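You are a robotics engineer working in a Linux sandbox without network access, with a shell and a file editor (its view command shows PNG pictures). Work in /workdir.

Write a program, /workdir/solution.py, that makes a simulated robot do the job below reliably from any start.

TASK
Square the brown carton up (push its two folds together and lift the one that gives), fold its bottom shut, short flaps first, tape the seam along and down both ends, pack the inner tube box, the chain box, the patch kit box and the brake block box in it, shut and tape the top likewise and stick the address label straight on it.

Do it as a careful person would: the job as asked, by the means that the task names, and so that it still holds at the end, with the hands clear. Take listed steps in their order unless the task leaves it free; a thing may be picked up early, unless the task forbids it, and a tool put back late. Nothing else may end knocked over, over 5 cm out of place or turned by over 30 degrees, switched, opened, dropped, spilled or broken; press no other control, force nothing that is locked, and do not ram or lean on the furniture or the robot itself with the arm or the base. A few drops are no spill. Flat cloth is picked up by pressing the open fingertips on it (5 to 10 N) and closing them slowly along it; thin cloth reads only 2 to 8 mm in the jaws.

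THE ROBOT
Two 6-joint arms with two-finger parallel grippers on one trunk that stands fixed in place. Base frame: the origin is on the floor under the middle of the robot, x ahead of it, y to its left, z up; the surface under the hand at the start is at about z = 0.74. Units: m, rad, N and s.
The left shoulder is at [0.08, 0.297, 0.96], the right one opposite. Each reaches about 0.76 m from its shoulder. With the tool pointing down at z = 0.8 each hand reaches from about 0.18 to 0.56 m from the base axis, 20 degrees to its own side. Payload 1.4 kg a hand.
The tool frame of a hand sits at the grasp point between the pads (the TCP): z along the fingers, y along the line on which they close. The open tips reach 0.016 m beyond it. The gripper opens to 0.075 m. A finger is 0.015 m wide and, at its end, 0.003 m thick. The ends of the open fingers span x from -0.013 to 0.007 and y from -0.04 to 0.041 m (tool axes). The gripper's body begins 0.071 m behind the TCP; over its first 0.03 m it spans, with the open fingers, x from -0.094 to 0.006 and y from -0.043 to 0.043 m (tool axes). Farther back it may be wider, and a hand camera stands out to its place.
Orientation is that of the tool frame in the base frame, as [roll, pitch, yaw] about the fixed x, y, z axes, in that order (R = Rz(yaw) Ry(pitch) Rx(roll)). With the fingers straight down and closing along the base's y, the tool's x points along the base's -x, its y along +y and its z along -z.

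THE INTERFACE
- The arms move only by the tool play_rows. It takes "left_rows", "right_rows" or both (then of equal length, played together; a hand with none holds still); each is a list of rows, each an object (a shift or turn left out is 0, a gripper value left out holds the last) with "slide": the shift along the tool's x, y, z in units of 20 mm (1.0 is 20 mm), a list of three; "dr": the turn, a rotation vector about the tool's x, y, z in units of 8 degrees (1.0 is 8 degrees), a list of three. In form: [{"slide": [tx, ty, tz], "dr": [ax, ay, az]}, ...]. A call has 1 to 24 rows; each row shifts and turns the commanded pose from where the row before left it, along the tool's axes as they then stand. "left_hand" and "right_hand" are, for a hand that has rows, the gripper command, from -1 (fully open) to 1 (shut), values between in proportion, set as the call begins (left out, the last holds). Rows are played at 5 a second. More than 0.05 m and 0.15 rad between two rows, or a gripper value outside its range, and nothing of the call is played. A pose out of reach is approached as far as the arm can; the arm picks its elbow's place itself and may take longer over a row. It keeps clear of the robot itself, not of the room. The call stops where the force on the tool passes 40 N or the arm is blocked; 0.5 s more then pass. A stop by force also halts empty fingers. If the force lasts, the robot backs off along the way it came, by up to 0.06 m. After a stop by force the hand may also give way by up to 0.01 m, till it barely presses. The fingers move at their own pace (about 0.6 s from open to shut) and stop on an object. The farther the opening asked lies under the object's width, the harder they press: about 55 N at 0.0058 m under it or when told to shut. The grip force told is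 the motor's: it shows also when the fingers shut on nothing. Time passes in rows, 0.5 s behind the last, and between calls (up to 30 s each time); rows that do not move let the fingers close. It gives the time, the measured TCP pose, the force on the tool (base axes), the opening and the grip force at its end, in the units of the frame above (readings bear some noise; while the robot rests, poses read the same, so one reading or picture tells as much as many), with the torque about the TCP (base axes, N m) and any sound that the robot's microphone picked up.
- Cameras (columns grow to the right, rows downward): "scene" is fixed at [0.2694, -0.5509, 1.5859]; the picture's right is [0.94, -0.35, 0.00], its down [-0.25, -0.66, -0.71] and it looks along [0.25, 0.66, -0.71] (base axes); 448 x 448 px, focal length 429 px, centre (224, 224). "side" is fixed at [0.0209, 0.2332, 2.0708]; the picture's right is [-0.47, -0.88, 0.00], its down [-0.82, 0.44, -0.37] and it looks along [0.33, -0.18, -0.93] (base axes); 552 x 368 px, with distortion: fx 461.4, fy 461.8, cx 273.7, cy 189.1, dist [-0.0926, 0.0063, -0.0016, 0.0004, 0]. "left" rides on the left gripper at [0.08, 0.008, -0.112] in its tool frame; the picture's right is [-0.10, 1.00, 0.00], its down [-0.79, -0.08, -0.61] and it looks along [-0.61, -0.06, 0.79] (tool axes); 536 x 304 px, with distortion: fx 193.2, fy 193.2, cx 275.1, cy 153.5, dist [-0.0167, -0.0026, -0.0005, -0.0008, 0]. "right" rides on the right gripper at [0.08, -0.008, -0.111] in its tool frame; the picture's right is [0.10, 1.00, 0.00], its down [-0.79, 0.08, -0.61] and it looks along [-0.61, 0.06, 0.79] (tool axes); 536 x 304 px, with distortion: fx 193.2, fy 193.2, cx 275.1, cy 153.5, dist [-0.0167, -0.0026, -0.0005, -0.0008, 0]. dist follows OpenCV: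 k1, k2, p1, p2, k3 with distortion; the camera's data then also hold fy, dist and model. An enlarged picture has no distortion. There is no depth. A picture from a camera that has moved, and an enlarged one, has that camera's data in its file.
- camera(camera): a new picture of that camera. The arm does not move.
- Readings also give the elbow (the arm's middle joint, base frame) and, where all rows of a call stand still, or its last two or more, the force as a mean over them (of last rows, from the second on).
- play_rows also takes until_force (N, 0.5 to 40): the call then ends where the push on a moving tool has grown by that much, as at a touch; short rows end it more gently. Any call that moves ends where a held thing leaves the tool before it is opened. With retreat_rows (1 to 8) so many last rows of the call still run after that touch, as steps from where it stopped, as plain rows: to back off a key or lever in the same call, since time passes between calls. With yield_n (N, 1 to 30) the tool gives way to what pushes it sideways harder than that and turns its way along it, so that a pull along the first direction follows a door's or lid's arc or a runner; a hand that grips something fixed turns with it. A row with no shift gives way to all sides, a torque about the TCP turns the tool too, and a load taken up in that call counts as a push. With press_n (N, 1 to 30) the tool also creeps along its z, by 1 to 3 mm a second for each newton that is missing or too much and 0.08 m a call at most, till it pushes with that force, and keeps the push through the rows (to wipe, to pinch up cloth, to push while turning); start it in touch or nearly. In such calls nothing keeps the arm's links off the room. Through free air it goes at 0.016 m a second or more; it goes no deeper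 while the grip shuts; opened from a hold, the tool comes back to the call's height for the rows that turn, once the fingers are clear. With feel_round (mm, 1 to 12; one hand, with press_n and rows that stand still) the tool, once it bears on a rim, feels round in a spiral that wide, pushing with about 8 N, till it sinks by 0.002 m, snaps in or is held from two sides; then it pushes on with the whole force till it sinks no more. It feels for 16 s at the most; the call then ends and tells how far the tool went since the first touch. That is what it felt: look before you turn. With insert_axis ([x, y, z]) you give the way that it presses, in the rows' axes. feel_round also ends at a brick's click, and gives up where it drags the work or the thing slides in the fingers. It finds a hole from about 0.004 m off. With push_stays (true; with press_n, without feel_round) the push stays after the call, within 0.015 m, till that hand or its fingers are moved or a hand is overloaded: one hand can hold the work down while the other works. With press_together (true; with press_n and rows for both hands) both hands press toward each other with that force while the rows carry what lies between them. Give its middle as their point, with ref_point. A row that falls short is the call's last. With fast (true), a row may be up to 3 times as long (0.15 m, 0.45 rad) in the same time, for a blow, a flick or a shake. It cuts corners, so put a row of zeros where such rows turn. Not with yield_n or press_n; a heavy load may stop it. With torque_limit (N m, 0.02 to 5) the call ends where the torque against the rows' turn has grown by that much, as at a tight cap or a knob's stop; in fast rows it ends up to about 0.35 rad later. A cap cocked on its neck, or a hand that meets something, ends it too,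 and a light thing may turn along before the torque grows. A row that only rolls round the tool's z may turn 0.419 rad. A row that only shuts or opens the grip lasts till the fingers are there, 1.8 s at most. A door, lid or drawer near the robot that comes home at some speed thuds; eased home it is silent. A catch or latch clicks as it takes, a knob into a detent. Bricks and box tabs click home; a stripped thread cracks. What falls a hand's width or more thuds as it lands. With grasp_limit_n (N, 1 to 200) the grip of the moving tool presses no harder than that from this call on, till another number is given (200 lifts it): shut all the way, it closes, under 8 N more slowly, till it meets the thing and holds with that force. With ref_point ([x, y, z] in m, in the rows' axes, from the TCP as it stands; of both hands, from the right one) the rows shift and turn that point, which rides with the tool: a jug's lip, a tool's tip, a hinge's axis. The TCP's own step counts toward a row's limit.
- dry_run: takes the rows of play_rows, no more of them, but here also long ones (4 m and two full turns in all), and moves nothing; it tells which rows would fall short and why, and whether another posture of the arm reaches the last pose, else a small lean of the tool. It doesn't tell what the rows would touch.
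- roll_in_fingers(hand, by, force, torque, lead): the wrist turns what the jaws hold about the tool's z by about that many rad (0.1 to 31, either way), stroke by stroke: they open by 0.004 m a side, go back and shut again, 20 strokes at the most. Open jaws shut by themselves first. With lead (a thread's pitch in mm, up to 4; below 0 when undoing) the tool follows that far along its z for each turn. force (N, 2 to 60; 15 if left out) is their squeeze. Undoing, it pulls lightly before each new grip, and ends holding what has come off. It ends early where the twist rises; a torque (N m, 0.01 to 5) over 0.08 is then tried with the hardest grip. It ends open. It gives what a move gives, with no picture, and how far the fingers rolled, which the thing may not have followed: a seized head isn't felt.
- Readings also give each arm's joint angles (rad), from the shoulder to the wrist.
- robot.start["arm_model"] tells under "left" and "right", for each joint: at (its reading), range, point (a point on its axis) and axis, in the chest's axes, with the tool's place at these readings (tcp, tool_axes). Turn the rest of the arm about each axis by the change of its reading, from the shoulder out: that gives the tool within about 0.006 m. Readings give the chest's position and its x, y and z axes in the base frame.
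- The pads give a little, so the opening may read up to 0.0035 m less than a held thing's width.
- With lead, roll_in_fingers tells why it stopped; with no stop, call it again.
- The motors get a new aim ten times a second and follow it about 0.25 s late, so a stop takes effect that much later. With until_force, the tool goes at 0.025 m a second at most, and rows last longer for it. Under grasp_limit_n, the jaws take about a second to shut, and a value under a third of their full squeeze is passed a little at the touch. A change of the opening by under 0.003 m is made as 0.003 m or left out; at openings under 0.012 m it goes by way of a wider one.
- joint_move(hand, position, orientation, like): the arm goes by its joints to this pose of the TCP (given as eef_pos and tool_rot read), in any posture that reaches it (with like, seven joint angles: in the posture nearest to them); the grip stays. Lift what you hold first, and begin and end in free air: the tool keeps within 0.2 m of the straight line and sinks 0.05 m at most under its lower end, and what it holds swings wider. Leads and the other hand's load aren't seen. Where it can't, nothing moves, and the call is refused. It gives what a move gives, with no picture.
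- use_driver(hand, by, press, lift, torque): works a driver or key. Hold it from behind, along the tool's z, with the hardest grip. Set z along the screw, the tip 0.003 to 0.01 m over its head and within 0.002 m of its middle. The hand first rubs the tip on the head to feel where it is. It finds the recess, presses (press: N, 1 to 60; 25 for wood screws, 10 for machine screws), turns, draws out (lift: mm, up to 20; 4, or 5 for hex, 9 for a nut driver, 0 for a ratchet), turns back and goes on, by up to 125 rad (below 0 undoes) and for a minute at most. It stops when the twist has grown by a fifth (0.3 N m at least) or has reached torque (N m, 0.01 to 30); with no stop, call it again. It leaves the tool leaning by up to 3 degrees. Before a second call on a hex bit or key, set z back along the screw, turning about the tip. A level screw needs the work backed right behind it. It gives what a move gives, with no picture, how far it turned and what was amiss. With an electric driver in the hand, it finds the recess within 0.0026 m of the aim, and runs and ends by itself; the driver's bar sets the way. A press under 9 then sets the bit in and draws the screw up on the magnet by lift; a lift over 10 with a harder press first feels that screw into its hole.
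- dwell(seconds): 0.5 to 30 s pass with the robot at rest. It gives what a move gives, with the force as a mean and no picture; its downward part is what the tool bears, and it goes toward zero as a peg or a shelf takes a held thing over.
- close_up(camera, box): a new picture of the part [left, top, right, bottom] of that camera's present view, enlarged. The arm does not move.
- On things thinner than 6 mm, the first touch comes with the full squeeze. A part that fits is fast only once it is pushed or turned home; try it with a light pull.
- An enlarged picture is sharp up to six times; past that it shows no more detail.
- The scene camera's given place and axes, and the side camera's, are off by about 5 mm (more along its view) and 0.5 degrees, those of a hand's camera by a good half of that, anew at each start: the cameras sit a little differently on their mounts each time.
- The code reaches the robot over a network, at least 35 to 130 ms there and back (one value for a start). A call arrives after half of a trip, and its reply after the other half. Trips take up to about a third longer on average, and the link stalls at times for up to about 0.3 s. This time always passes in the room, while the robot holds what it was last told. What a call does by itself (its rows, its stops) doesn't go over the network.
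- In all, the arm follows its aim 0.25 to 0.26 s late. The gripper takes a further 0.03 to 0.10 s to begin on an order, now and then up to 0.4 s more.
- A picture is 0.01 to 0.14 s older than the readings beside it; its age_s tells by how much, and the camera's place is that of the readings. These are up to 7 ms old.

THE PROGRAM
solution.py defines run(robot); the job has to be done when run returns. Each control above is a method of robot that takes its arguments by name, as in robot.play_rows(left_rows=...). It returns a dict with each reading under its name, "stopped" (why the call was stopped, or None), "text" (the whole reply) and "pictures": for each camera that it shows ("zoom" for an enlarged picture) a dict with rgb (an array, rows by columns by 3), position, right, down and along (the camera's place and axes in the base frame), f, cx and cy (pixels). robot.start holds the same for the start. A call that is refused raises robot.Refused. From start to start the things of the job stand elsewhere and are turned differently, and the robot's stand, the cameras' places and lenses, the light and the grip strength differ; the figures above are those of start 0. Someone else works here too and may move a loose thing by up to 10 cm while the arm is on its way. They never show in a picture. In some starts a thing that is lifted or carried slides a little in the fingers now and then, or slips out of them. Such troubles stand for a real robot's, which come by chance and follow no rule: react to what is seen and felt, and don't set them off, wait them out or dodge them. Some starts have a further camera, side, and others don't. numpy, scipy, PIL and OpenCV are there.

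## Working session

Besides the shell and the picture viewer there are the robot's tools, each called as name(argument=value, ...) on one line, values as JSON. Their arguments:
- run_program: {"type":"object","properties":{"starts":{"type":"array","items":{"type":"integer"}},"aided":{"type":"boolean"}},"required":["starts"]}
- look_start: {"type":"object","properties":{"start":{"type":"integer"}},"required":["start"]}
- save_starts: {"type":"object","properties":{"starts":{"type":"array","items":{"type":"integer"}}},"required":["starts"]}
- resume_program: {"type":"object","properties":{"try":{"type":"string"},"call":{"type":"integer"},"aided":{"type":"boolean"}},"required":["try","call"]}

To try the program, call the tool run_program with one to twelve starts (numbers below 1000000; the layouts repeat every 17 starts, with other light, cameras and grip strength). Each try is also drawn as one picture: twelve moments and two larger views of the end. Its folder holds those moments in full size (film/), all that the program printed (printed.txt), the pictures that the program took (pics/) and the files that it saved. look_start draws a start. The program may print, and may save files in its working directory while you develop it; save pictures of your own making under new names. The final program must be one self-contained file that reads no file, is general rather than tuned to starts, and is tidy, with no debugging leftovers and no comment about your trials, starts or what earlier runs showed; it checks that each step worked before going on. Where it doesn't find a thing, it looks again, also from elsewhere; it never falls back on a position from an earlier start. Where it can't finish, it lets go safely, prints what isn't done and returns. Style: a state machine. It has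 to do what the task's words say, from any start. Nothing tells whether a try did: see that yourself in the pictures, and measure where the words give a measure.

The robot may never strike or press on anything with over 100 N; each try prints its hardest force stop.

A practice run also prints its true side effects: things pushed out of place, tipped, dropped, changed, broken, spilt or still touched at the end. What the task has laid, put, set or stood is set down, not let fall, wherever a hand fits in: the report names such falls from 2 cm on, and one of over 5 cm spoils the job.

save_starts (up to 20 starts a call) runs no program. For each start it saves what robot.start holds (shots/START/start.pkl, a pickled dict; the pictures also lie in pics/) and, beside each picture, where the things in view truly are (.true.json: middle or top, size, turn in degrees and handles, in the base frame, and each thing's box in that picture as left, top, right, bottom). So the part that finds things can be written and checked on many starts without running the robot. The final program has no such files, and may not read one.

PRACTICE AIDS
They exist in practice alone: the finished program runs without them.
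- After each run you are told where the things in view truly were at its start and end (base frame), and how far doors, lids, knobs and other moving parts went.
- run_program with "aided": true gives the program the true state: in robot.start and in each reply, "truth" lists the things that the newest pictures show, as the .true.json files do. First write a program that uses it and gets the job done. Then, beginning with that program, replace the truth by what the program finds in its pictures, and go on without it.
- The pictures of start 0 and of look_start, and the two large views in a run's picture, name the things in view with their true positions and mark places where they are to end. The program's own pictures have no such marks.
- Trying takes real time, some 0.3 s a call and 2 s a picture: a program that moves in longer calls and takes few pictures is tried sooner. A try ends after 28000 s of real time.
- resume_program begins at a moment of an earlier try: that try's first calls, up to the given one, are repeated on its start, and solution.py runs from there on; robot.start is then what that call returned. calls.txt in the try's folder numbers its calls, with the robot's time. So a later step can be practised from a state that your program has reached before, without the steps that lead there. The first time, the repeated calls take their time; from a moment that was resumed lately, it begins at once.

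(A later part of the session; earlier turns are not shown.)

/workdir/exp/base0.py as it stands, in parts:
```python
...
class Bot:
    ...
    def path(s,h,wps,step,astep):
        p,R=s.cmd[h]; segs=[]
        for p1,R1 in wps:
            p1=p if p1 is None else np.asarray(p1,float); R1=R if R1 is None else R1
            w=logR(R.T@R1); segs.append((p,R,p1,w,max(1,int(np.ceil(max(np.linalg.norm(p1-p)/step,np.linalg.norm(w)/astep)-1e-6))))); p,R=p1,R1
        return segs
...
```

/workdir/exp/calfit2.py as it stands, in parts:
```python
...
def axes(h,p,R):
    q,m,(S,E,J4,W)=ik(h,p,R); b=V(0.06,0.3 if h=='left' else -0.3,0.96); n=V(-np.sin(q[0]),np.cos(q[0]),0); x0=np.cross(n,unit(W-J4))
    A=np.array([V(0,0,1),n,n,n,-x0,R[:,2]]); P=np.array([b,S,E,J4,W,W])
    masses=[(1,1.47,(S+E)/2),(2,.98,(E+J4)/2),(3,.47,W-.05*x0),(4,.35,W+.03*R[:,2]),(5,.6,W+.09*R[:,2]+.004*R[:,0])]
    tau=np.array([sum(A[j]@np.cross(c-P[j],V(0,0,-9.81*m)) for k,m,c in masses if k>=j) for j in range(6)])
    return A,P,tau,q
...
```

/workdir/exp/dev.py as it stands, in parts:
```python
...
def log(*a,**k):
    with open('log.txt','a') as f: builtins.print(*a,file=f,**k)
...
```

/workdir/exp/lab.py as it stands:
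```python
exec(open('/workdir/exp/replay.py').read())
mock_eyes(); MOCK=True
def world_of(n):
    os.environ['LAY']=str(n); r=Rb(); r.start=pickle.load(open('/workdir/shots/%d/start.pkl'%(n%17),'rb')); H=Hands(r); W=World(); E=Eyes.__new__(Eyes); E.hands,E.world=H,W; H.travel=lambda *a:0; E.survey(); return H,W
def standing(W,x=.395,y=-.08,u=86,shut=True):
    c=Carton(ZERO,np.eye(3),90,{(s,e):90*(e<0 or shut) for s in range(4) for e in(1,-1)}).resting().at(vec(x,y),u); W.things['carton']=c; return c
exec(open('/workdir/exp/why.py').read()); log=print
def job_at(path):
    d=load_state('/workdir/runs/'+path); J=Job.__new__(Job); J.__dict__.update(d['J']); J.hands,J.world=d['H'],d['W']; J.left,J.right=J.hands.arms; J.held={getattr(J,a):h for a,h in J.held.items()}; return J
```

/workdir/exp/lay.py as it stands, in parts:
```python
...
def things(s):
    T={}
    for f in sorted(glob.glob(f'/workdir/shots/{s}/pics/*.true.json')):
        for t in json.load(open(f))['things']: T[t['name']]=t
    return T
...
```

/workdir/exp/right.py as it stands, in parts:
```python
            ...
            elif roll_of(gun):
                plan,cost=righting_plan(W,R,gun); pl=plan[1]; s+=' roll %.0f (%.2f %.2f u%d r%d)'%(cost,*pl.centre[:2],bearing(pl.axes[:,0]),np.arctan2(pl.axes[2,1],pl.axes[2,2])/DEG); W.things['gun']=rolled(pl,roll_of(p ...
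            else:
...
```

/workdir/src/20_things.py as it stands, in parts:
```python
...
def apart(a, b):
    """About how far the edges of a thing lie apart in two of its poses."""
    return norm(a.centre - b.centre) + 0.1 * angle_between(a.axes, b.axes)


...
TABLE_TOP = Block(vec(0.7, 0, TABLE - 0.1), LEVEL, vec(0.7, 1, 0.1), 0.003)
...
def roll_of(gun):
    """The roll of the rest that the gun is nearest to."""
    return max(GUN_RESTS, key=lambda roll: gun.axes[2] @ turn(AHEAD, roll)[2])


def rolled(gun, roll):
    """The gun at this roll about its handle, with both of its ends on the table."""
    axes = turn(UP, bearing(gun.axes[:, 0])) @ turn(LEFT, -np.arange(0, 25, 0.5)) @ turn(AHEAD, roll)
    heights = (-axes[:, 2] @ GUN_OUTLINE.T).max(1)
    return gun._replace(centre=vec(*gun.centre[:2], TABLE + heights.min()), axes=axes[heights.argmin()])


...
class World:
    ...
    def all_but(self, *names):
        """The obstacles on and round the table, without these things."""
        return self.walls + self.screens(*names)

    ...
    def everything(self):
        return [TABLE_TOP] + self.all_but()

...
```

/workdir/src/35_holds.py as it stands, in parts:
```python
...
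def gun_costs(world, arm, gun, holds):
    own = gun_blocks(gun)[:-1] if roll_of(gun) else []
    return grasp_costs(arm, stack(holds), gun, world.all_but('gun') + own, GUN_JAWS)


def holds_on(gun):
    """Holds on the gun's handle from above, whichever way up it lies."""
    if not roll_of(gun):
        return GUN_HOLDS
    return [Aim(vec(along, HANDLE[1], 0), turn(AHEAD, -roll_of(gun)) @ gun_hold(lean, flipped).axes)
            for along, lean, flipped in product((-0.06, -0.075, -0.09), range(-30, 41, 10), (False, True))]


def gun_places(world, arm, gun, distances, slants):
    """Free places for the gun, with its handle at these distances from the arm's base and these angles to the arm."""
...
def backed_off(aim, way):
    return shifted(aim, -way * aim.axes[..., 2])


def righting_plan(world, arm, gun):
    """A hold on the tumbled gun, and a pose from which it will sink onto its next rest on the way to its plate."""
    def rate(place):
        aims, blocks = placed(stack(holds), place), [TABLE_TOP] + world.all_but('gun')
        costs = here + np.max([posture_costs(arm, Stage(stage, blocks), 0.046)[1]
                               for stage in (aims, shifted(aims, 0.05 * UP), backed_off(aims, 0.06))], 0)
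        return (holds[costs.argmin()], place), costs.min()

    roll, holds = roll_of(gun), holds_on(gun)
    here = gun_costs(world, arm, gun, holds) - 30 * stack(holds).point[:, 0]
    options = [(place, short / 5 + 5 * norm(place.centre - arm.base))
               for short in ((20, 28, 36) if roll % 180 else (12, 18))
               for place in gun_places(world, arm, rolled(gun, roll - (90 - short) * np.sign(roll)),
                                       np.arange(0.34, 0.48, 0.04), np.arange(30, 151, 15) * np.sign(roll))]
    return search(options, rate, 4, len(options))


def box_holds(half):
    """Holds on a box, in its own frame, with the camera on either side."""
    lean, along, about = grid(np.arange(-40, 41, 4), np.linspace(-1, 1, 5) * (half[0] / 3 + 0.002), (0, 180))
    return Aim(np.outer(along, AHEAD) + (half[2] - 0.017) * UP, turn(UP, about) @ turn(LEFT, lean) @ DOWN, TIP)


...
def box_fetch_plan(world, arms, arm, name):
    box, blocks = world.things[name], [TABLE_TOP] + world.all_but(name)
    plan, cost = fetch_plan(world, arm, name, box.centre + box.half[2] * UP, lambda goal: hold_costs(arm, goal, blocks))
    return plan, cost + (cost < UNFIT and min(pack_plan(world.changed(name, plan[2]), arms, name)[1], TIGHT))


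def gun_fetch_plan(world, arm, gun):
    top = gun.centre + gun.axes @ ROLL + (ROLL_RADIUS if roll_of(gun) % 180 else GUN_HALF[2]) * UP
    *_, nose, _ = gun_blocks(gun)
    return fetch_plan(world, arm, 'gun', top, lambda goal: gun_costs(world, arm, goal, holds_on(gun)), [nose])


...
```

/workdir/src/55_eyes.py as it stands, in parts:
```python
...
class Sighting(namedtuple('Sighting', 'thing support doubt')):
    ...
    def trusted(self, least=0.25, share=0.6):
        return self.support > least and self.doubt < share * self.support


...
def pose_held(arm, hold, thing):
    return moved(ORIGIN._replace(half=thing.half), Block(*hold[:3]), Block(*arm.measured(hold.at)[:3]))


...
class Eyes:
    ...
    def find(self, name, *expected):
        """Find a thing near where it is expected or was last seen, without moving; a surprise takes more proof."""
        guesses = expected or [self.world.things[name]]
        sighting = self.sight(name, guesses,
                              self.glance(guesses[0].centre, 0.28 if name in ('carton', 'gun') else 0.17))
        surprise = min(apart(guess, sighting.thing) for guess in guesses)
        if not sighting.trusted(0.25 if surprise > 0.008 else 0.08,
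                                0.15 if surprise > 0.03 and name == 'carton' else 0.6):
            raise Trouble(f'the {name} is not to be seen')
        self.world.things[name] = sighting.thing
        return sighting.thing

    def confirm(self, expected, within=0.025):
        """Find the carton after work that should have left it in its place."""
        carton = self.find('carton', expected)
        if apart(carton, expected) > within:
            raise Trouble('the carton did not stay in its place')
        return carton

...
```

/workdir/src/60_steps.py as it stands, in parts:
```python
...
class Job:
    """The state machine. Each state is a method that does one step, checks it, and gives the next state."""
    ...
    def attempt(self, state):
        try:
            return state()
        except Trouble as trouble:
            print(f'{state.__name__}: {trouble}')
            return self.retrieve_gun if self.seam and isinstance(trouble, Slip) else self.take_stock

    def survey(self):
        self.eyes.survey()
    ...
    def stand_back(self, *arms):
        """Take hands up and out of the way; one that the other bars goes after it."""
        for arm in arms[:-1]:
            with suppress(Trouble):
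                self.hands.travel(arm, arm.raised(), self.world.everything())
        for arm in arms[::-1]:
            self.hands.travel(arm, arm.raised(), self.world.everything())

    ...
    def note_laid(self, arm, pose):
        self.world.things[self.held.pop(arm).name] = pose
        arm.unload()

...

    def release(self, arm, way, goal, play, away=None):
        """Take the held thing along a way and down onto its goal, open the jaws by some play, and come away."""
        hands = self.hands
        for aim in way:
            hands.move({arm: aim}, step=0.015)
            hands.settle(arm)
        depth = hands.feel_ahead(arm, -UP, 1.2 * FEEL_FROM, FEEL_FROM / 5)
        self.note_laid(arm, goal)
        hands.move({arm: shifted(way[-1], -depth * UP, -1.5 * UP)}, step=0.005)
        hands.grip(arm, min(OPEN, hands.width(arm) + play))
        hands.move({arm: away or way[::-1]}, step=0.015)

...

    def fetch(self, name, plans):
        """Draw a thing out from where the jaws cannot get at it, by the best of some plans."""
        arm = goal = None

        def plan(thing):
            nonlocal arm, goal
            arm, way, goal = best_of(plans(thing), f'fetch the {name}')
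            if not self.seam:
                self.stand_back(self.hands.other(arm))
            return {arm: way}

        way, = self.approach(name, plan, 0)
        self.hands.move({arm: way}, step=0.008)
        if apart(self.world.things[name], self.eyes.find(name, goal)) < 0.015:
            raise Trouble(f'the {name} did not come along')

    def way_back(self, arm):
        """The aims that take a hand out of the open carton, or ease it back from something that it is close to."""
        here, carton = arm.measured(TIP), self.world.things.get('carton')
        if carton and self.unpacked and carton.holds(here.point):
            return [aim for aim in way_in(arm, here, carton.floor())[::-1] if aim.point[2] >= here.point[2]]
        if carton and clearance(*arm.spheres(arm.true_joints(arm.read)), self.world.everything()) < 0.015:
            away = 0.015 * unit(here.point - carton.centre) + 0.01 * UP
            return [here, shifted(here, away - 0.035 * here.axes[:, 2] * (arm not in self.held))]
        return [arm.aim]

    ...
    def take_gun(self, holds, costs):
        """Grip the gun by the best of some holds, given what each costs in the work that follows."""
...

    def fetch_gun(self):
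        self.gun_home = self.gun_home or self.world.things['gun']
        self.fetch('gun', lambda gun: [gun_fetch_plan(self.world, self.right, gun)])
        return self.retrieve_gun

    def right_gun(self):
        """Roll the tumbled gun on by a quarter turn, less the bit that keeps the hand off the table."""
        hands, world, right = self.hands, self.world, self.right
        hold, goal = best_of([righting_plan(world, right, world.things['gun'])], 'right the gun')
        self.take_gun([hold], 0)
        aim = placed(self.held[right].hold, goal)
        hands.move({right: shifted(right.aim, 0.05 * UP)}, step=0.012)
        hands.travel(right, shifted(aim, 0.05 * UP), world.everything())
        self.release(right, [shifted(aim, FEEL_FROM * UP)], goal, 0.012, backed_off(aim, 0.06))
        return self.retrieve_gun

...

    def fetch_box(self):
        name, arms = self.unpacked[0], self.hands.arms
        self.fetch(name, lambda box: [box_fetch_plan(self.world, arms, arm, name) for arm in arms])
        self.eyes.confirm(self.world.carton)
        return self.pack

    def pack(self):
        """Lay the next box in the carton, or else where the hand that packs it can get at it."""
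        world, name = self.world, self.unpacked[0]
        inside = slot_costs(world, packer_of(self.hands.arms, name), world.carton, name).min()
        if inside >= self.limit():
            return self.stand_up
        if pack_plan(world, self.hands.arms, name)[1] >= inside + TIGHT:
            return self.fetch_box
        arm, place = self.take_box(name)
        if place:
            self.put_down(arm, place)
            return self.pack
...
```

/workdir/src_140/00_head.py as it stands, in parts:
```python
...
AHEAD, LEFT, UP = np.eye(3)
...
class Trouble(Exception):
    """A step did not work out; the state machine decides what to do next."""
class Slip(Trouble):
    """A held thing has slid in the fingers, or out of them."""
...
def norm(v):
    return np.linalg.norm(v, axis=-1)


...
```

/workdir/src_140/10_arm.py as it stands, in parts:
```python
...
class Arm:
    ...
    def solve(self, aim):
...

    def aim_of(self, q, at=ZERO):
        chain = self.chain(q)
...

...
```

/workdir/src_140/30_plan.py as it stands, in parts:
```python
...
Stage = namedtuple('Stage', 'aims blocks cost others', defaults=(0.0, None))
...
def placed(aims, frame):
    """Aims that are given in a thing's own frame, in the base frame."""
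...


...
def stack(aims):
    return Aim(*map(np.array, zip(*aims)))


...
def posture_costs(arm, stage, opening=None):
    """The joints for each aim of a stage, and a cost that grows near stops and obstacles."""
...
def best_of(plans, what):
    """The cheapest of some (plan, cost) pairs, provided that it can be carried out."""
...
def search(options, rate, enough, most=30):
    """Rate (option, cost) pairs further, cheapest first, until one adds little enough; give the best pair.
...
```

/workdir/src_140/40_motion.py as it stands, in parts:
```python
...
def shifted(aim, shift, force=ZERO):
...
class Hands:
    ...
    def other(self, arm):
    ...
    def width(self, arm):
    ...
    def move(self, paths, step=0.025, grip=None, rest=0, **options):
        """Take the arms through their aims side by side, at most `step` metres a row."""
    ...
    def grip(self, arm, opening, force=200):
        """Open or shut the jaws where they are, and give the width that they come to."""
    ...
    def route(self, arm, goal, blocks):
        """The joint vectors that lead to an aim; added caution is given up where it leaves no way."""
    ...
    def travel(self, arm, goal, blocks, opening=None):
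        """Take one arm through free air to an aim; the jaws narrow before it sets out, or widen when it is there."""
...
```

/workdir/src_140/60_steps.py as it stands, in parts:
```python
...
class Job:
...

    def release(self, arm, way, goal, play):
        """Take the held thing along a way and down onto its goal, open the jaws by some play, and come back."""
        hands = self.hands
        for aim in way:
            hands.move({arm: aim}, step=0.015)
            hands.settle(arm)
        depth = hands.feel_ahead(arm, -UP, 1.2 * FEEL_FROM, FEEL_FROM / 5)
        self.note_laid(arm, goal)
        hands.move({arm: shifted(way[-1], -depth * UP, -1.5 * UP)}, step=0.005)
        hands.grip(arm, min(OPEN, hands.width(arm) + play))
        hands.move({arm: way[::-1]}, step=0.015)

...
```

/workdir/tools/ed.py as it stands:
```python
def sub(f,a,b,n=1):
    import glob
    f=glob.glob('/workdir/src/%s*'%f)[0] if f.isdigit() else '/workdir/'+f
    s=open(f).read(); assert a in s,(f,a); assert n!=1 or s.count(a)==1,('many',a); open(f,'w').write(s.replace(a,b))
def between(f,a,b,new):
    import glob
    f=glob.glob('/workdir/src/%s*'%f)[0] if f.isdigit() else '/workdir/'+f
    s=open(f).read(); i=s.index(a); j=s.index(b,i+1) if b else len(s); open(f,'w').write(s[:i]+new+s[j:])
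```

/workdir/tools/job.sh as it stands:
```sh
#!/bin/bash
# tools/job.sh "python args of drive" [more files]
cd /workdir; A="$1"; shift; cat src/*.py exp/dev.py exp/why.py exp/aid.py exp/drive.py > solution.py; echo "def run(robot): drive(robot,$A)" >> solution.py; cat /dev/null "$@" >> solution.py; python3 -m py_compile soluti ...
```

resume_program(try="141_start192", call=299, aided=true)

```text
start 192: the program ran to its end; ended at 833 s after 168 calls; force stops 0; side effects: none; picture: runs/144_start192/film.png
truly, at the start (base frame, m): brown carton middle [0.415, -0.051, 0.742], turned -88.0 degrees; inner tube box middle [0.331, 0.156, 0.761], turned -46.0 degrees; brown carton inside top [0.371, -0.052, 0.823], turned -88.0 degrees; chain box middle [0.324, 0.282, 0.755], turned 25.0 degrees; patch kit box middle [0.446, 0.122, 0.752], turned -42.0 degrees; brake block box middle [0.469, 0.213, 0.755], turned -114.0 degrees; address label middle [0.585, 0.239, 0.815], turned -120.0 degrees; brown carton left bottom flap middle [0.327, -0.024, 0.748], turned to 0.0 degrees (shut 90.0, open 0.0); brown carton front bottom flap middle [0.324, -0.054, 0.742], turned to 0.0 degrees (shut 90.0, open 0.0); brown carton left wall middle [0.414, -0.021, 0.748], turned to 2.0 degrees (shut 90.0, open 0.0); brown carton back bottom flap middle [0.33, -0.214, 0.751], turned to 0.0 degrees (shut 90.0, open 0.0); brown carton right bottom flap middle [0.335, -0.244, 0.745], turned to -0.0 degrees (shut 90.0, open 0.0); brown carton left top flap middle [0.501, -0.017, 0.748], turned to 0.0 degrees (shut 90.0, open 0.0); brown carton back wall middle [0.422, -0.21, 0.751], turned to 178.0 degrees (shut 90.0, open 0.0); brown carton front top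 flap middle [0.507, -0.047, 0.742], turned to 0.0 degrees (shut 90.0, open 0.0); brown carton right wall middle [0.423, -0.241, 0.745], turned to 2.0 degrees (shut 90.0, open 0.0)
truly, at the end (base frame, m): brown carton middle [0.312, -0.085, 0.871], turned -90.0 degrees; inner tube box middle [0.331, 0.156, 0.761], turned -46.0 degrees; brown carton inside top [0.394, -0.086, 0.916], turned -90.0 degrees; chain box middle [0.324, 0.282, 0.755], turned 25.0 degrees; patch kit box middle [0.446, 0.122, 0.752], turned -42.0 degrees; brake block box middle [0.469, 0.213, 0.755], turned -114.0 degrees; address label middle [0.585, 0.239, 0.815], turned -120.0 degrees; red tape gun middle [0.455, -0.54, 0.769], turned -137.0 degrees; brown carton right wall middle [0.394, -0.2, 0.871], turned to 88.3 degrees (shut 90.0, open 0.0); brown carton right top flap middle [0.394, -0.2, 0.784], turned to 0.3 degrees (shut 90.0, open 0.0); brown carton right bottom flap middle [0.395, -0.159, 0.919], turned to 88.6 degrees (shut 90.0, open 0.0); brown carton back wall middle [0.476, -0.09, 0.871], turned to 91.7 degrees (shut 90.0, open 0.0); brown carton back top flap middle [0.475, -0.09, 0.78], turned to 1.1 degrees (shut 90.0, open 0.0); brown carton back bottom flap middle [0.444, -0.09, 0.947], turned to 52.9 degrees (shut 90.0, open 0.0); brown carton front top flap middle [0.313, -0.085, 0.78], turned to 0.3 degrees (shut 90.0, open 0.0); brown carton front bottom flap middle [0.345, -0.086, 0.947], turned to 52.9 degrees (shut 90.0, open 0.0)
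truly, parts that move: brown carton left bottom flap turns from 90 (shut) to 0 (open) degrees: 0 at the start, 0 to 90 on the way, 88.6 at the end; brown carton front bottom flap turns from 90 (shut) to 0 (open) degrees: 0 at the start, 0 to 90.3 on the way, 52.9 at the end; brown carton left wall turns from 90 (shut) to 0 (open) degrees: 2 at the start, 2 to 88.3 on the way, 88.3 at the end; brown carton back bottom flap turns from 90 (shut) to 0 (open) degrees: 0 at the start, 0 to 90.3 on the way, 52.9 at the end; brown carton right bottom flap turns from 90 (shut) to 0 (open) degrees: -0 at the start, -0 to 90 on the way, 88.6 at the end; brown carton left top flap turns from 90 (shut) to 0 (open) degrees: 0 at the start, 0 to 0 on the way, -0 at the end; brown carton back wall turns from 90 (shut) to 0 (open) degrees: 178 at the start, 91.7 to 178 on the way, 91.7 at the end; brown carton front top flap turns from 90 (shut) to 0 (open) degrees: 0 at the start, 0 to 0.3 on the way, 0.3 at the end
right_gun: the jaws missed the handle of the gun
right_gun: a move was cut short: stopped in row 23 (right hand): the held thing left the tool; the commanded pose is now the measured one
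```

```bash
cd /workdir; cut -c1-150 runs/144_start192/log.txt | grep -v "take_stock .*box" | head -40
```

```text
=== #299 retrieve_gun t=489 cpu=0 
#322 seek_gun gun [ 0.316 -0.562  0.769] 123 | off 586 rsrr 2.07/1.08 2s  
#338 seek_gun gun [ 0.306 -0.562  0.769] 118 | off 324 rsrr 3.32/0.40 3s  
=== #338 right_gun t=577 cpu=7 
#345 take_gun gun [ 0.303 -0.574  0.769] 115 | off 18 slr 0.26/0.03 0s +8 -4 +2 yaw-0.7 <<<<10
#351 take_gun gun [ 0.298 -0.576  0.769] 116 | off 6 slr 0.15/0.04 0s +4 -5 +1 yaw-0.3 
   felt 15.4
=== #369 retrieve_gun t=617 cpu=9 
#391 seek_gun gun [ 0.332 -0.471  0.788] -173 | off 189 rsrr 2.29/0.52 3s  
=== #391 right_gun t=667 cpu=13 
#400 take_gun gun [ 0.329 -0.471  0.788] -172 | off 5 slr 1.31/0.01 0s -7 -1 -1 yaw+1.0 <<<<9
PRINT right_gun: the jaws missed the handle of the gun
TROUBLE the jaws missed the handle of the gun #402 ['right_gun:2573', 'take_gun:2531']
l [ 0.382 -0.028  0.917] err [-4 -2 -6] dq [0.1 1.4 1.1 5.3 4.3 0.9] F [  0.5   2.2 -11.7] w 0.0452
r [ 0.391 -0.463  0.782] err [ 1  0 -1] dq [-0.1  0.3 -0.1 -0.2  0.4 -0.8] F [ 0.3 -0.1 -2.2] w 0.0447
=== #402 take_stock t=683 cpu=15 
#434 take_stock carton 0.394 -0.088 0.871 u90 z-1.00 th88 T0=-7 B0=89 B1=53 B2=89 B3=53 | off 22 lslr 16.47/0.26 1s -3 +1 -1 yaw+0.6 th-1 T0+5 
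#434 take_stock carton 0.394 -0.088 0.871 u90 z-1.00 th88 B0=89 B1=53 B2=89 B3=53 | off 0 lslr 16.47/0.27 0s -3 +1 -1 yaw+0.5 th-1 T0+5 
=== #434 retrieve_gun t=763 cpu=21 
#452 seek_gun gun [ 0.328 -0.473  0.788] -177 | off 181 rsrr 2.23/0.55 3s -8 +1 -1 yaw-1.1 <<<<9
=== #452 right_gun t=808 cpu=25 
#459 take_gun gun [ 0.328 -0.475  0.788] -175 | off 5 sr 1.31/0.00 0s -8 -1 -1 yaw+0.6 <<<<9
   #465 stopped in row 23 (right hand): the held thing left the tool; the commanded pose is now the measured one []
PRINT right_gun: a move was cut short: stopped in row 23 (right hand): the held thing left the tool; the commanded pose is now the measured one
TROUBLE a move was cut short: stopped in row 23 (right hand): the held thing left the tool; the commanded pose is now the measured one #467 ['right_gu
l [0.263 0.298 1.193] err [0 0 0] dq [0. 0. 0. 0. 0. 0.] F [0. 0. 0.] w 0.0452
r [ 0.445 -0.43   0.829] err [0 0 0] dq [-0.  0.  0. -0.  0. -0.] F [ 0.7 -0.1 -2.3] w 0.0000
=== end #467
```

```bash
cd /workdir; cd tools; python3 - <<'EOF'
from ed import *
sub('60','''    def release(self, arm, way, goal, play, away=None):
        """Take the held thing along a way and down onto its goal, open the jaws by some play, and come away."""''','''    def release(self, arm, way, goal, play):
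        """Take the held thing along a way and down onto its goal, open the jaws by some play, and come back."""''')
sub('60','{arm: away or way[::-1]}','{arm: way[::-1]}')
between('60','''        hold, goal = best_of([righting_plan(''','''        return self.retrieve_gun

    def return_gun''','''        hold, poses = best_of([righting_plan(world, right, world.things['gun'])], 'right the gun')
        self.take_gun([hold], 0)
        way = [shifted(placed(self.held[right].hold, pose), 0.003 * UP) for pose in poses]
        hands.move({right: shifted(right.aim, 0.03 * UP)}, step=0.012)
        hands.travel(right, shifted(way[0], 0.03 * UP), world.everything())
        hands.move({right: way}, step=0.01)
        self.note_laid(right, poses[-1])
        hands.grip(right, hands.width(right) + 0.012)
        hands.move({right: backed_off(way[-1], 0.06)}, step=0.01)
''')
between('35','''def righting_plan(world, arm, gun):''','''def box_holds(half):''','''def righting_plan(world, arm, gun):
    """A hold on the tumbled gun, and the poses that roll it most of the way to its next rest, toward its plate."""
    def rate(option):
        place, angle = option
        poses = [rolled(place, roll - part * angle * np.sign(roll)) for part in np.linspace(0, 1, 5)]
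        way = [placed(stack(holds), pose) for pose in poses[::2]]
        costs = here + np.max([posture_costs(arm, Stage(aims, [TABLE_TOP] + world.all_but('gun')), 0.046)[1]
                               for aims in way + [backed_off(way[-1], 0.06)]], 0)
        return (holds[costs.argmin()], poses), costs.min()

    roll, holds = roll_of(gun), holds_on(gun)
    here = gun_costs(world, arm, gun, holds) - 30 * stack(holds).point[:, 0]
    places = gun_places(world, arm, gun, np.arange(0.34, 0.48, 0.04), np.arange(30, 151, 15) * np.sign(roll))
    options = [((place, angle), 5 * norm(place.centre - arm.base) + (90 - angle) / 5)
               for place, angle in product(places, (70, 62, 54) if roll % 180 else (78, 72))]
    return search(options, rate, 4, len(options))


''')
sub('35','product((-0.06, -0.075, -0.09), range','product((-0.072, -0.09), range')
EOF
cd ..; sed -i 's/pl=plan\[1\];/pl=plan[1][-1];/' exp/right.py; OMP_NUM_THREADS=1 python3 exp/right.py 2 | cut -c1-150; tools/job.sh "'/workdir/runs/141_start192/state299.pkl',until='tape',troubles=2"
```

```text
0.29 -0.57  128 -180  roll 8 (0.35 -0.49 u-160 r-108) roll 10 (0.35 -0.44 u-149 r-28) ok 6s
0.26 -0.29    0 -180  fetch 20 [ 0.13 -0.05] roll 9 (0.38 -0.49 u-140 r-108) roll 10 (0.35 -0.44 u-149 r-28) ok 6s
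0.31 -0.31   20    0  fetch 10 [ 0.04 -0.01] ok 2s
0.31 -0.37   40 -180  roll 9 (0.38 -0.49 u-140 r-108) roll 10 (0.35 -0.44 u-149 r-28) ok 6s
0.33 -0.42   60 -180  roll 8 (0.35 -0.49 u-160 r-108) roll 10 (0.35 -0.44 u-149 r-28) ok 6s
0.39 -0.43   80  -90  roll 10 (0.35 -0.44 u-149 r-28) ok 4s
0.44 -0.45  100   90  roll 62 (0.32 -0.41 u100 r28) ok 12s
0.49 -0.40  120  -90  roll 10 (0.35 -0.44 u-150 r-27) ok 4s
0.54 -0.34  140 -180  roll 8 (0.35 -0.49 u-160 r-108) roll 10 (0.35 -0.44 u-149 r-28) ok 6s
0.52 -0.36  160 -180  roll 8 (0.35 -0.49 u-160 r-108) roll 10 (0.35 -0.44 u-149 r-28) ok 6s
0.58 -0.27  180  -90  fetch 24 [-0.13 -0.05] roll 10 (0.35 -0.44 u-149 r-28) ok 5s
0.56 -0.23  200 -180  roll 9 (0.35 -0.49 u-160 r-108) roll 10 (0.35 -0.44 u-149 r-28) ok 6s
0.54 -0.39  141  -90  fetch 12 [-0.13  0.05] roll 10 (0.30 -0.45 u-155 r-27) ok 4s
0.31 -0.32    0 -180  fetch 11 [ 0.05 -0.04] roll 9 (0.43 -0.47 u-135 r-108) roll 10 (0.30 -0.45 u-155 r-28) ok 6s
0.27 -0.36   20 -180  fetch 14 [0.14 0.  ] roll 9 (0.43 -0.47 u-135 r-108) roll 10 (0.30 -0.45 u-155 r-28) ok 6s
0.38 -0.43   40  -90  roll 10 (0.30 -0.45 u-155 r-28) ok 3s
0.38 -0.48   60   90  fetch 9 [-0.13  0.05] roll 62 (0.32 -0.37 u125 r28) ok 12s
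0.47 -0.47   80   90  fetch 11 [-0.13  0.05] roll 62 (0.32 -0.37 u125 r28) ok 12s
0.47 -0.46  100 -180  roll 8 (0.33 -0.43 u-169 r-108) roll 10 (0.30 -0.45 u-155 r-28) ok 5s
0.52 -0.46  120 -180  roll 8 (0.33 -0.43 u-170 r-108) roll 10 (0.30 -0.45 u-155 r-28) ok 5s
0.60 -0.40  140    0  fetch 14 [-0.14  0.  ] ok 2s
0.63 -0.39  160  -90  fetch 40 [-0.13  0.05] fetch 10 [-0.14  0.  ] roll 10 (0.30 -0.45 u-155 r-28) ok 5s
0.61 -0.33  180 -180  fetch 14 [-0.14  0.  ] roll 8 (0.33 -0.43 u-170 r-108) roll 10 (0.30 -0.45 u-155 r-28) ok 6s
0.59 -0.29  200 -180  fetch 14 [-0.11 -0.09] roll 8 (0.33 -0.43 u-169 r-108) roll 10 (0.30 -0.45 u-155 r-28) ok 6s
0.57 -0.23  220   90  fetch 31 [-0.11 -0.09] roll 62 (0.32 -0.37 u125 r28) ok 12s
```

```bash
cd /workdir; sed -i 's/(70, 62, 54) if roll % 180/(62, 54, 46) if roll % 180/' src/35_holds.py; cat > exp/force_fetch.py <<'EOF'
_rg=Job.retrieve_gun; _done=set()
def retrieve_gun(s):
    n=_rg(s); r=roll_of(s.world.things['gun'])
    if r in (0,-90) and r not in _done: _done.add(r); return s.fetch_gun
    return n
Job.retrieve_gun=retrieve_gun
EOF
tools/job.sh "'/workdir/runs/141_start192/state299.pkl',until='tape',troubles=2" exp/force_fetch.py
```

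```text
(no output)
```

resume_program(try="141_start192", call=299, aided=true)

```text
start 192: the program ran to its end; ended at 1171 s after 323 calls; force stops 0; side effects: spares carton back bottom is still touched; spares carton front bottom is still touched; picture: runs/145_start192/film.png
truly, at the start (base frame, m): brown carton middle [0.415, -0.051, 0.742], turned -88.0 degrees; inner tube box middle [0.331, 0.156, 0.761], turned -46.0 degrees; brown carton inside top [0.371, -0.052, 0.823], turned -88.0 degrees; chain box middle [0.324, 0.282, 0.755], turned 25.0 degrees; patch kit box middle [0.446, 0.122, 0.752], turned -42.0 degrees; brake block box middle [0.469, 0.213, 0.755], turned -114.0 degrees; address label middle [0.585, 0.239, 0.815], turned -120.0 degrees; brown carton left bottom flap middle [0.327, -0.024, 0.748], turned to 0.0 degrees (shut 90.0, open 0.0); brown carton front bottom flap middle [0.324, -0.054, 0.742], turned to 0.0 degrees (shut 90.0, open 0.0); brown carton left wall middle [0.414, -0.021, 0.748], turned to 2.0 degrees (shut 90.0, open 0.0); brown carton back bottom flap middle [0.33, -0.214, 0.751], turned to 0.0 degrees (shut 90.0, open 0.0); brown carton right bottom flap middle [0.335, -0.244, 0.745], turned to -0.0 degrees (shut 90.0, open 0.0); brown carton left top flap middle [0.501, -0.017, 0.748], turned to 0.0 degrees (shut 90.0, open 0.0); brown carton back wall middle [0.422, -0.21, 0.751], turned to 178.0 degrees (shut 90.0, open 0.0); brown carton front top flap middle [0.507, -0.047, 0.742], turned to 0.0 degrees (shut 90.0, open 0.0); brown carton right wall middle [0.423, -0.241, 0.745], turned to 2.0 degrees (shut 90.0, open 0.0)
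truly, at the end (base frame, m): brown carton middle [0.312, -0.084, 0.871], turned -89.0 degrees; inner tube box middle [0.331, 0.156, 0.761], turned -46.0 degrees; brown carton inside top [0.394, -0.082, 0.916], turned -89.0 degrees; chain box middle [0.324, 0.282, 0.755], turned 25.0 degrees; patch kit box middle [0.446, 0.122, 0.752], turned -42.0 degrees; brake block box middle [0.469, 0.213, 0.755], turned -114.0 degrees; address label middle [0.585, 0.239, 0.815], turned -120.0 degrees; brown carton left bottom flap middle [0.391, -0.013, 0.918], turned to 90.0 degrees (shut 90.0, open 0.0); brown carton front bottom flap middle [0.353, -0.083, 0.922], turned to 90.3 degrees (shut 90.0, open 0.0); brown carton left wall middle [0.391, 0.027, 0.871], turned to 88.4 degrees (shut 90.0, open 0.0); brown carton back bottom flap middle [0.435, -0.086, 0.922], turned to 90.3 degrees (shut 90.0, open 0.0); red tape gun middle [0.387, -0.548, 0.769], turned 20.0 degrees; brown carton back wall middle [0.476, -0.085, 0.871], turned to 91.6 degrees (shut 90.0, open 0.0); brown carton right bottom flap middle [0.396, -0.156, 0.918], turned to 90.0 degrees (shut 90.0, open 0.0); brown carton left top flap middle [0.391, 0.027, 0.784], turned to -0.0 degrees (shut 90.0, open 0.0); brown carton front top flap middle [0.312, -0.084, 0.78], turned to 0.3 degrees (shut 90.0, open 0.0)
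truly, parts that move: brown carton left bottom flap turns from 90 (shut) to 0 (open) degrees: 0 at the start, 0 to 90 on the way, 90 at the end; brown carton front bottom flap turns from 90 (shut) to 0 (open) degrees: 0 at the start, 0 to 90.3 on the way, 90.3 at the end; brown carton left wall turns from 90 (shut) to 0 (open) degrees: 2 at the start, 2 to 88.4 on the way, 88.4 at the end; brown carton back bottom flap turns from 90 (shut) to 0 (open) degrees: 0 at the start, 0 to 90.3 on the way, 90.3 at the end; brown carton right bottom flap turns from 90 (shut) to 0 (open) degrees: -0 at the start, -0 to 90 on the way, 90 at the end; brown carton left top flap turns from 90 (shut) to 0 (open) degrees: 0 at the start, 0 to 0 on the way, -0 at the end; brown carton back wall turns from 90 (shut) to 0 (open) degrees: 178 at the start, 91.6 to 178 on the way, 91.6 at the end; brown carton front top flap turns from 90 (shut) to 0 (open) degrees: 0 at the start, 0 to 0.7 on the way, 0.3 at the end
right_gun: the gun is not to be seen
fetch_gun: the gun is not to be seen
```

```bash
cd /workdir; cut -c1-150 runs/145_start192/log.txt | grep -v "take_stock .*box\|take_stock carton" | head -60
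```

```text
=== #299 retrieve_gun t=489 cpu=0 
#322 seek_gun gun [ 0.317 -0.563  0.769] 122 | off 586 rsrr 2.01/0.97 2s  
#339 seek_gun gun [ 0.305 -0.564  0.769] 118 | off 327 rsrr 3.83/0.31 2s  
=== #339 right_gun t=579 cpu=7 
#347 take_gun gun [ 0.301 -0.574  0.769] 114 | off 18 slr 0.13/0.03 0s +6 -3 +2 yaw-1.8 <<<<10
PRINT right_gun: the gun is not to be seen
TROUBLE the gun is not to be seen #347 ['right_gun:2574', 'take_gun:2528', 'approach:2413', 'find:2201']
l [ 0.382 -0.028  0.917] err [-4 -2 -6] dq [0.1 1.4 1.1 5.3 4.1 1.1] F [  0.5   2.2 -11.6] w 0.0452
r [ 0.323 -0.636  0.839] err [-1  0  0] dq [-0.1 -0.1  0.2 -0.9 -0.6 -0.3] F [-0.2 -1.  -0. ] w 0.0555
=== #347 take_stock t=591 cpu=9 
=== #378 retrieve_gun t=672 cpu=16 
#395 seek_gun gun [ 0.291 -0.577  0.769] 113 | off 334 rsrr 3.64/0.34 3s  
=== #395 right_gun t=713 cpu=19 
#400 take_gun gun [ 0.293 -0.581  0.769] 111 | off 8 sr 0.14/0.02 0s +5 -3 +2 yaw-2.6 <<<<10
=== #412 retrieve_gun t=748 cpu=22 
#433 seek_gun gun [ 0.36  -0.478  0.788] -160 | off 185 rsrr 2.21/0.77 2s -4 -9 -1 yaw+3.9 <<<<15
=== #433 fetch_gun t=798 cpu=26 
#440 fetch gun [ 0.465 -0.464  0.788] 174 | off 152 sr 0.04/0.00 0s +101 +5 -1 yaw-22.2 <<<<135
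PRINT fetch_gun: the gun is not to be seen
TROUBLE the gun is not to be seen #440 ['fetch_gun:2567', 'fetch:2478', 'approach:2413', 'find:2201']
l [0.263 0.299 1.193] err [-2  0  1] dq [-0.5 -0.   0.   0.6  0.2 -0.7] F [-0.5 -0.4 -0.1] w 0.0452
r [ 0.326 -0.499  0.874] err [ 1 -1  0] dq [ 0.1 -0.2  0.2 -0.8  0.4 -0.2] F [0.7 0.1 0.2] w 0.0000
=== #440 take_stock t=808 cpu=26 
=== #466 retrieve_gun t=861 cpu=32 
#484 seek_gun gun [ 0.359 -0.469  0.788] -164 | off 183 rsrr 2.08/0.36 3s -5 +0 -1 yaw-0.2 
=== #484 right_gun t=907 cpu=36 
#492 take_gun gun [ 0.356 -0.472  0.788] -163 | off 6 sr 1.33/0.00 0s -8 -3 -1 yaw+1.0 <<<<10
=== #503 retrieve_gun t=938 cpu=37 
#531 seek_gun gun [ 0.355 -0.43   0.769] -143 | off 25 lsrs 11.97/0.42 4s  
=== #531 fetch_gun t=1007 cpu=43 
#539 fetch gun [ 0.355 -0.429  0.769] -144 | off 2 sr 3.36/0.17 0s -1 -0 +0 yaw+1.0 
#543 fetch gun [ 0.344 -0.364  0.769] -143 | off 3 sr 3.42/0.03 0s -1 +0 +0 yaw+0.5 
=== #543 retrieve_gun t=1027 cpu=44 
#578 seek_gun gun [ 0.343 -0.363  0.769] -144 | off 2 lsll 21.36/0.47 6s -2 +1 +0 yaw+0.3 
=== #578 lay_gun_ready t=1105 cpu=52 
#585 take_gun gun [ 0.346 -0.361  0.769] -144 | off 4 sr 2.91/0.03 0s +1 +3 +0 yaw-0.1 
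#593 held gun slid [-1.  0.  0.] [ 0.  -0.2  0.2] -1 -4 +0 yaw-0.2 tilt+0.9 | -0 -3 +0 yaw+0.0 tilt+0.7 |
   felt 16.3
#608 put_down gun [ 0.385 -0.552  0.769] 21 | off 4 sr 1.46/0.00 0s -2 -4 +0 yaw+0.6 
=== #608 fold_again t=1152 cpu=56 
=== #608 hold_seam t=1152 cpu=56 
#622 hold_seam carton 0.394 -0.085 0.871 u91 z-1.00 th88 B0=90 B1=90 B2=90 B3=90 | off 5 sl 4.37/0.07 0s -3 +4 -1 yaw-0.0 th+1 T2-3 
=== end #622
```

```bash
cd /workdir; cd tools; python3 - <<'EOF'
from ed import *
between('60','''    def fetch(self, name, plans):''','''    def way_back(self, arm):''','')
between('60','''    def fetch_box(self):''','''        self.eyes.confirm(self.world.carton)
        return self.pack

    def pack(self):''','''    def fetch_box(self):
        """Draw the next box out from where the jaws cannot get at it."""
        hands, name = self.hands, self.unpacked[0]
        arm = goal = None

        def plan(box):
            nonlocal arm, goal
            arm, way, goal = best_of([box_fetch_plan(self.world, hands.arms, arm, name) for arm in hands.arms],
                                     f'fetch the {name}')
            self.stand_back(hands.other(arm))
            return {arm: way}

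        way, = self.approach(name, plan, 0)
        hands.move({arm: way}, step=0.008)
        if apart(self.world.things[name], self.eyes.find(name, goal)) < 0.015:
            raise Trouble(f'the {name} did not come along')
''')
between('60','''    def fetch_gun(self):''','''    def right_gun(self):''','''    def fetch_gun(self):
        """Draw the gun out from where the jaws cannot get at its handle."""
        hands, world, gun = self.hands, self.world, self.world.things['gun']
        arm, way, goal = best_of([gun_fetch_plan(world, self.right, gun)], 'fetch the gun')
        hands.travel(arm, way[0], world.everything(), 0)
        self.gun_home, world.things['gun'] = self.gun_home or gun, goal
        hands.move({arm: way}, step=0.008)
        return self.retrieve_gun

''')
sub('55','''        if not sighting.trusted(0.25 if surprise > 0.008 else 0.08,''','''        if not sighting.trusted(0.25 if surprise > (0.03 if name == 'gun' else 0.008) else 0.08,''')
EOF
cd ..; cat > exp/drops.py <<'EOF'
TRIES=99; _rnd=np.random.default_rng(SEED); _n=[0]; _ap=Job.approach
class Enough(Exception): pass
def approach(s,name,plan,opening,*a):
    if sys._getframe(1).f_code.co_name!='tape': return _ap(s,name,plan,opening,*a)
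    H,R=s.hands,s.right; goal=plan(s.world.carton)[R][0]; q=R.solve(R.aim); path=[]
    for stop in H.route(R,goal,s.world.everything()):
        c=int(np.ceil(np.abs(stop-q).max()/.1)); path+=[R.aim_of(q+(stop-q)*k/c) for k in range(1,c+1)]; q=stop
    f=_rnd.uniform(.55,1.15); H.move({R:path[:int(f*len(path))+1]},step=.04); H.grip(R,.04); _n[0]+=1
    h=s.held[R]; g=pose_held(R,h.hold,h.home); log('DROP %d at %.2f'%(_n[0],f),g.centre,g.axes[2].round(2)); raise Slip('test drop')
Job.approach=approach; _tape=Job.tape
def tape(s): return None if _n[0]>=DROPS else _tape(s)
Job.tape=tape
EOF
echo "SEED,DROPS=1,5" > /tmp/seed.py; tools/job.sh "'/workdir/runs/145_start192/state622.pkl',troubles=9" /tmp/seed.py exp/drops.py; tools/job.sh "'/workdir/runs/141_start192/state279.pkl',troubles=9" /tmp/seed.py exp/drops.py; grep "^=== #2[67]" runs/141_start192/log.txt
```

```text
=== #264 hold_seam t=431 cpu=75 
=== #279 tape t=454 cpu=76 
```

resume_program(try="141_start192", call=279, aided=true)

```text
start 192: the program ran to its end; ended at 6780 s after 2672 calls; force stops 2, the hardest at 43 N; side effects: none; picture: runs/146_start192/film.png
truly, at the start (base frame, m): brown carton middle [0.415, -0.051, 0.742], turned -88.0 degrees; inner tube box middle [0.331, 0.156, 0.761], turned -46.0 degrees; brown carton inside top [0.371, -0.052, 0.823], turned -88.0 degrees; chain box middle [0.324, 0.282, 0.755], turned 25.0 degrees; patch kit box middle [0.446, 0.122, 0.752], turned -42.0 degrees; brake block box middle [0.469, 0.213, 0.755], turned -114.0 degrees; address label middle [0.585, 0.239, 0.815], turned -120.0 degrees; brown carton left bottom flap middle [0.327, -0.024, 0.748], turned to 0.0 degrees (shut 90.0, open 0.0); brown carton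 front bottom flap middle [0.324, -0.054, 0.742], turned to 0.0 degrees (shut 90.0, open 0.0); brown carton left wall middle [0.414, -0.021, 0.748], turned to 2.0 degrees (shut 90.0, open 0.0); brown carton back bottom flap middle [0.33, -0.214, 0.751], turned to 0.0 degrees (shut 90.0, open 0.0); brown carton right bottom flap middle [0.335, -0.244, 0.745], turned to -0.0 degrees (shut 90.0, open 0.0); brown carton left top flap middle [0.501, -0.017, 0.748], turned to 0.0 degrees (shut 90.0, open 0.0); brown carton back wall middle [0.422, -0.21, 0.751], turned to 178.0 degrees (shut 90.0, open 0.0); brown carton front top flap middle [0.507, -0.047, 0.742], turned to 0.0 degrees (shut 90.0, open 0.0); brown carton right wall middle [0.423, -0.241, 0.745], turned to 2.0 degrees (shut 90.0, open 0.0)
truly, at the end (base frame, m): brown carton middle [0.184, -0.054, 0.867], turned -102.0 degrees; inner tube box middle [0.331, 0.156, 0.761], turned -46.0 degrees; brown carton inside top [0.262, -0.071, 0.914], turned -102.0 degrees; chain box middle [0.324, 0.282, 0.755], turned 25.0 degrees; patch kit box middle [0.446, 0.122, 0.752], turned -42.0 degrees; brake block box middle [0.469, 0.213, 0.755], turned -114.0 degrees; address label middle [0.585, 0.239, 0.815], turned -120.0 degrees; red tape gun middle [0.385, -0.512, 0.767], turned 54.0 degrees; brown carton right wall middle [0.24, -0.184, 0.869], turned to 87.6 degrees (shut 90.0, open 0.0); brown carton right top flap middle [0.244, -0.183, 0.781], turned to 1.0 degrees (shut 90.0, open 0.0); brown carton left bottom flap middle [0.274, -0.004, 0.917], turned to 88.8 degrees (shut 90.0, open 0.0); brown carton left wall middle [0.286, 0.035, 0.87], turned to 87.6 degrees (shut 90.0, open 0.0); brown carton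 right bottom flap middle [0.248, -0.144, 0.916], turned to 88.8 degrees (shut 90.0, open 0.0); brown carton front bottom flap middle [0.213, -0.061, 0.943], turned to 53.0 degrees (shut 90.0, open 0.0)
truly, parts that move: brown carton left bottom flap turns from 90 (shut) to 0 (open) degrees: 0 at the start, 0 to 115.1 on the way, 88.8 at the end; brown carton front bottom flap turns from 90 (shut) to 0 (open) degrees: 0 at the start, -2.2 to 90.3 on the way, 53 at the end; brown carton left wall turns from 90 (shut) to 0 (open) degrees: 2 at the start, 2 to 135 on the way, 87.6 at the end; brown carton back bottom flap turns from 90 (shut) to 0 (open) degrees: 0 at the start, -1.5 to 90.3 on the way, 52.9 at the end; brown carton right bottom flap turns from 90 (shut) to 0 (open) degrees: -0 at the start, -0 to 110.8 on the way, 88.8 at the end; brown carton left top flap turns from 90 (shut) to 0 (open) degrees: 0 at the start, 0 to 0.9 on the way, 0.9 at the end; brown carton back wall turns from 90 (shut) to 0 (open) degrees: 178 at the start, 45 to 178 on the way, 92.4 at the end; brown carton front top flap turns from 90 (shut) to 0 (open) degrees: 0 at the start, 0 to 4 on the way, 0.4 at the end
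tape: a move was cut short: stopped in row 16 (right hand): the held thing left the tool; the commanded pose is now the measured one
tape: test drop
right_gun: a move was cut short: stopped in row 4 (right hand): the held thing left the tool; the commanded pose is now the measured one
tape: test drop
retrieve_gun: the gun is nowhere to be found
retrieve_gun: the gun is nowhere to be found
retrieve_gun: the gun is nowhere to be found
retrieve_gun: the gun is nowhere to be found
fetch_gun: no posture serves to fetch the gun
right_gun: the gun is not to be seen
```

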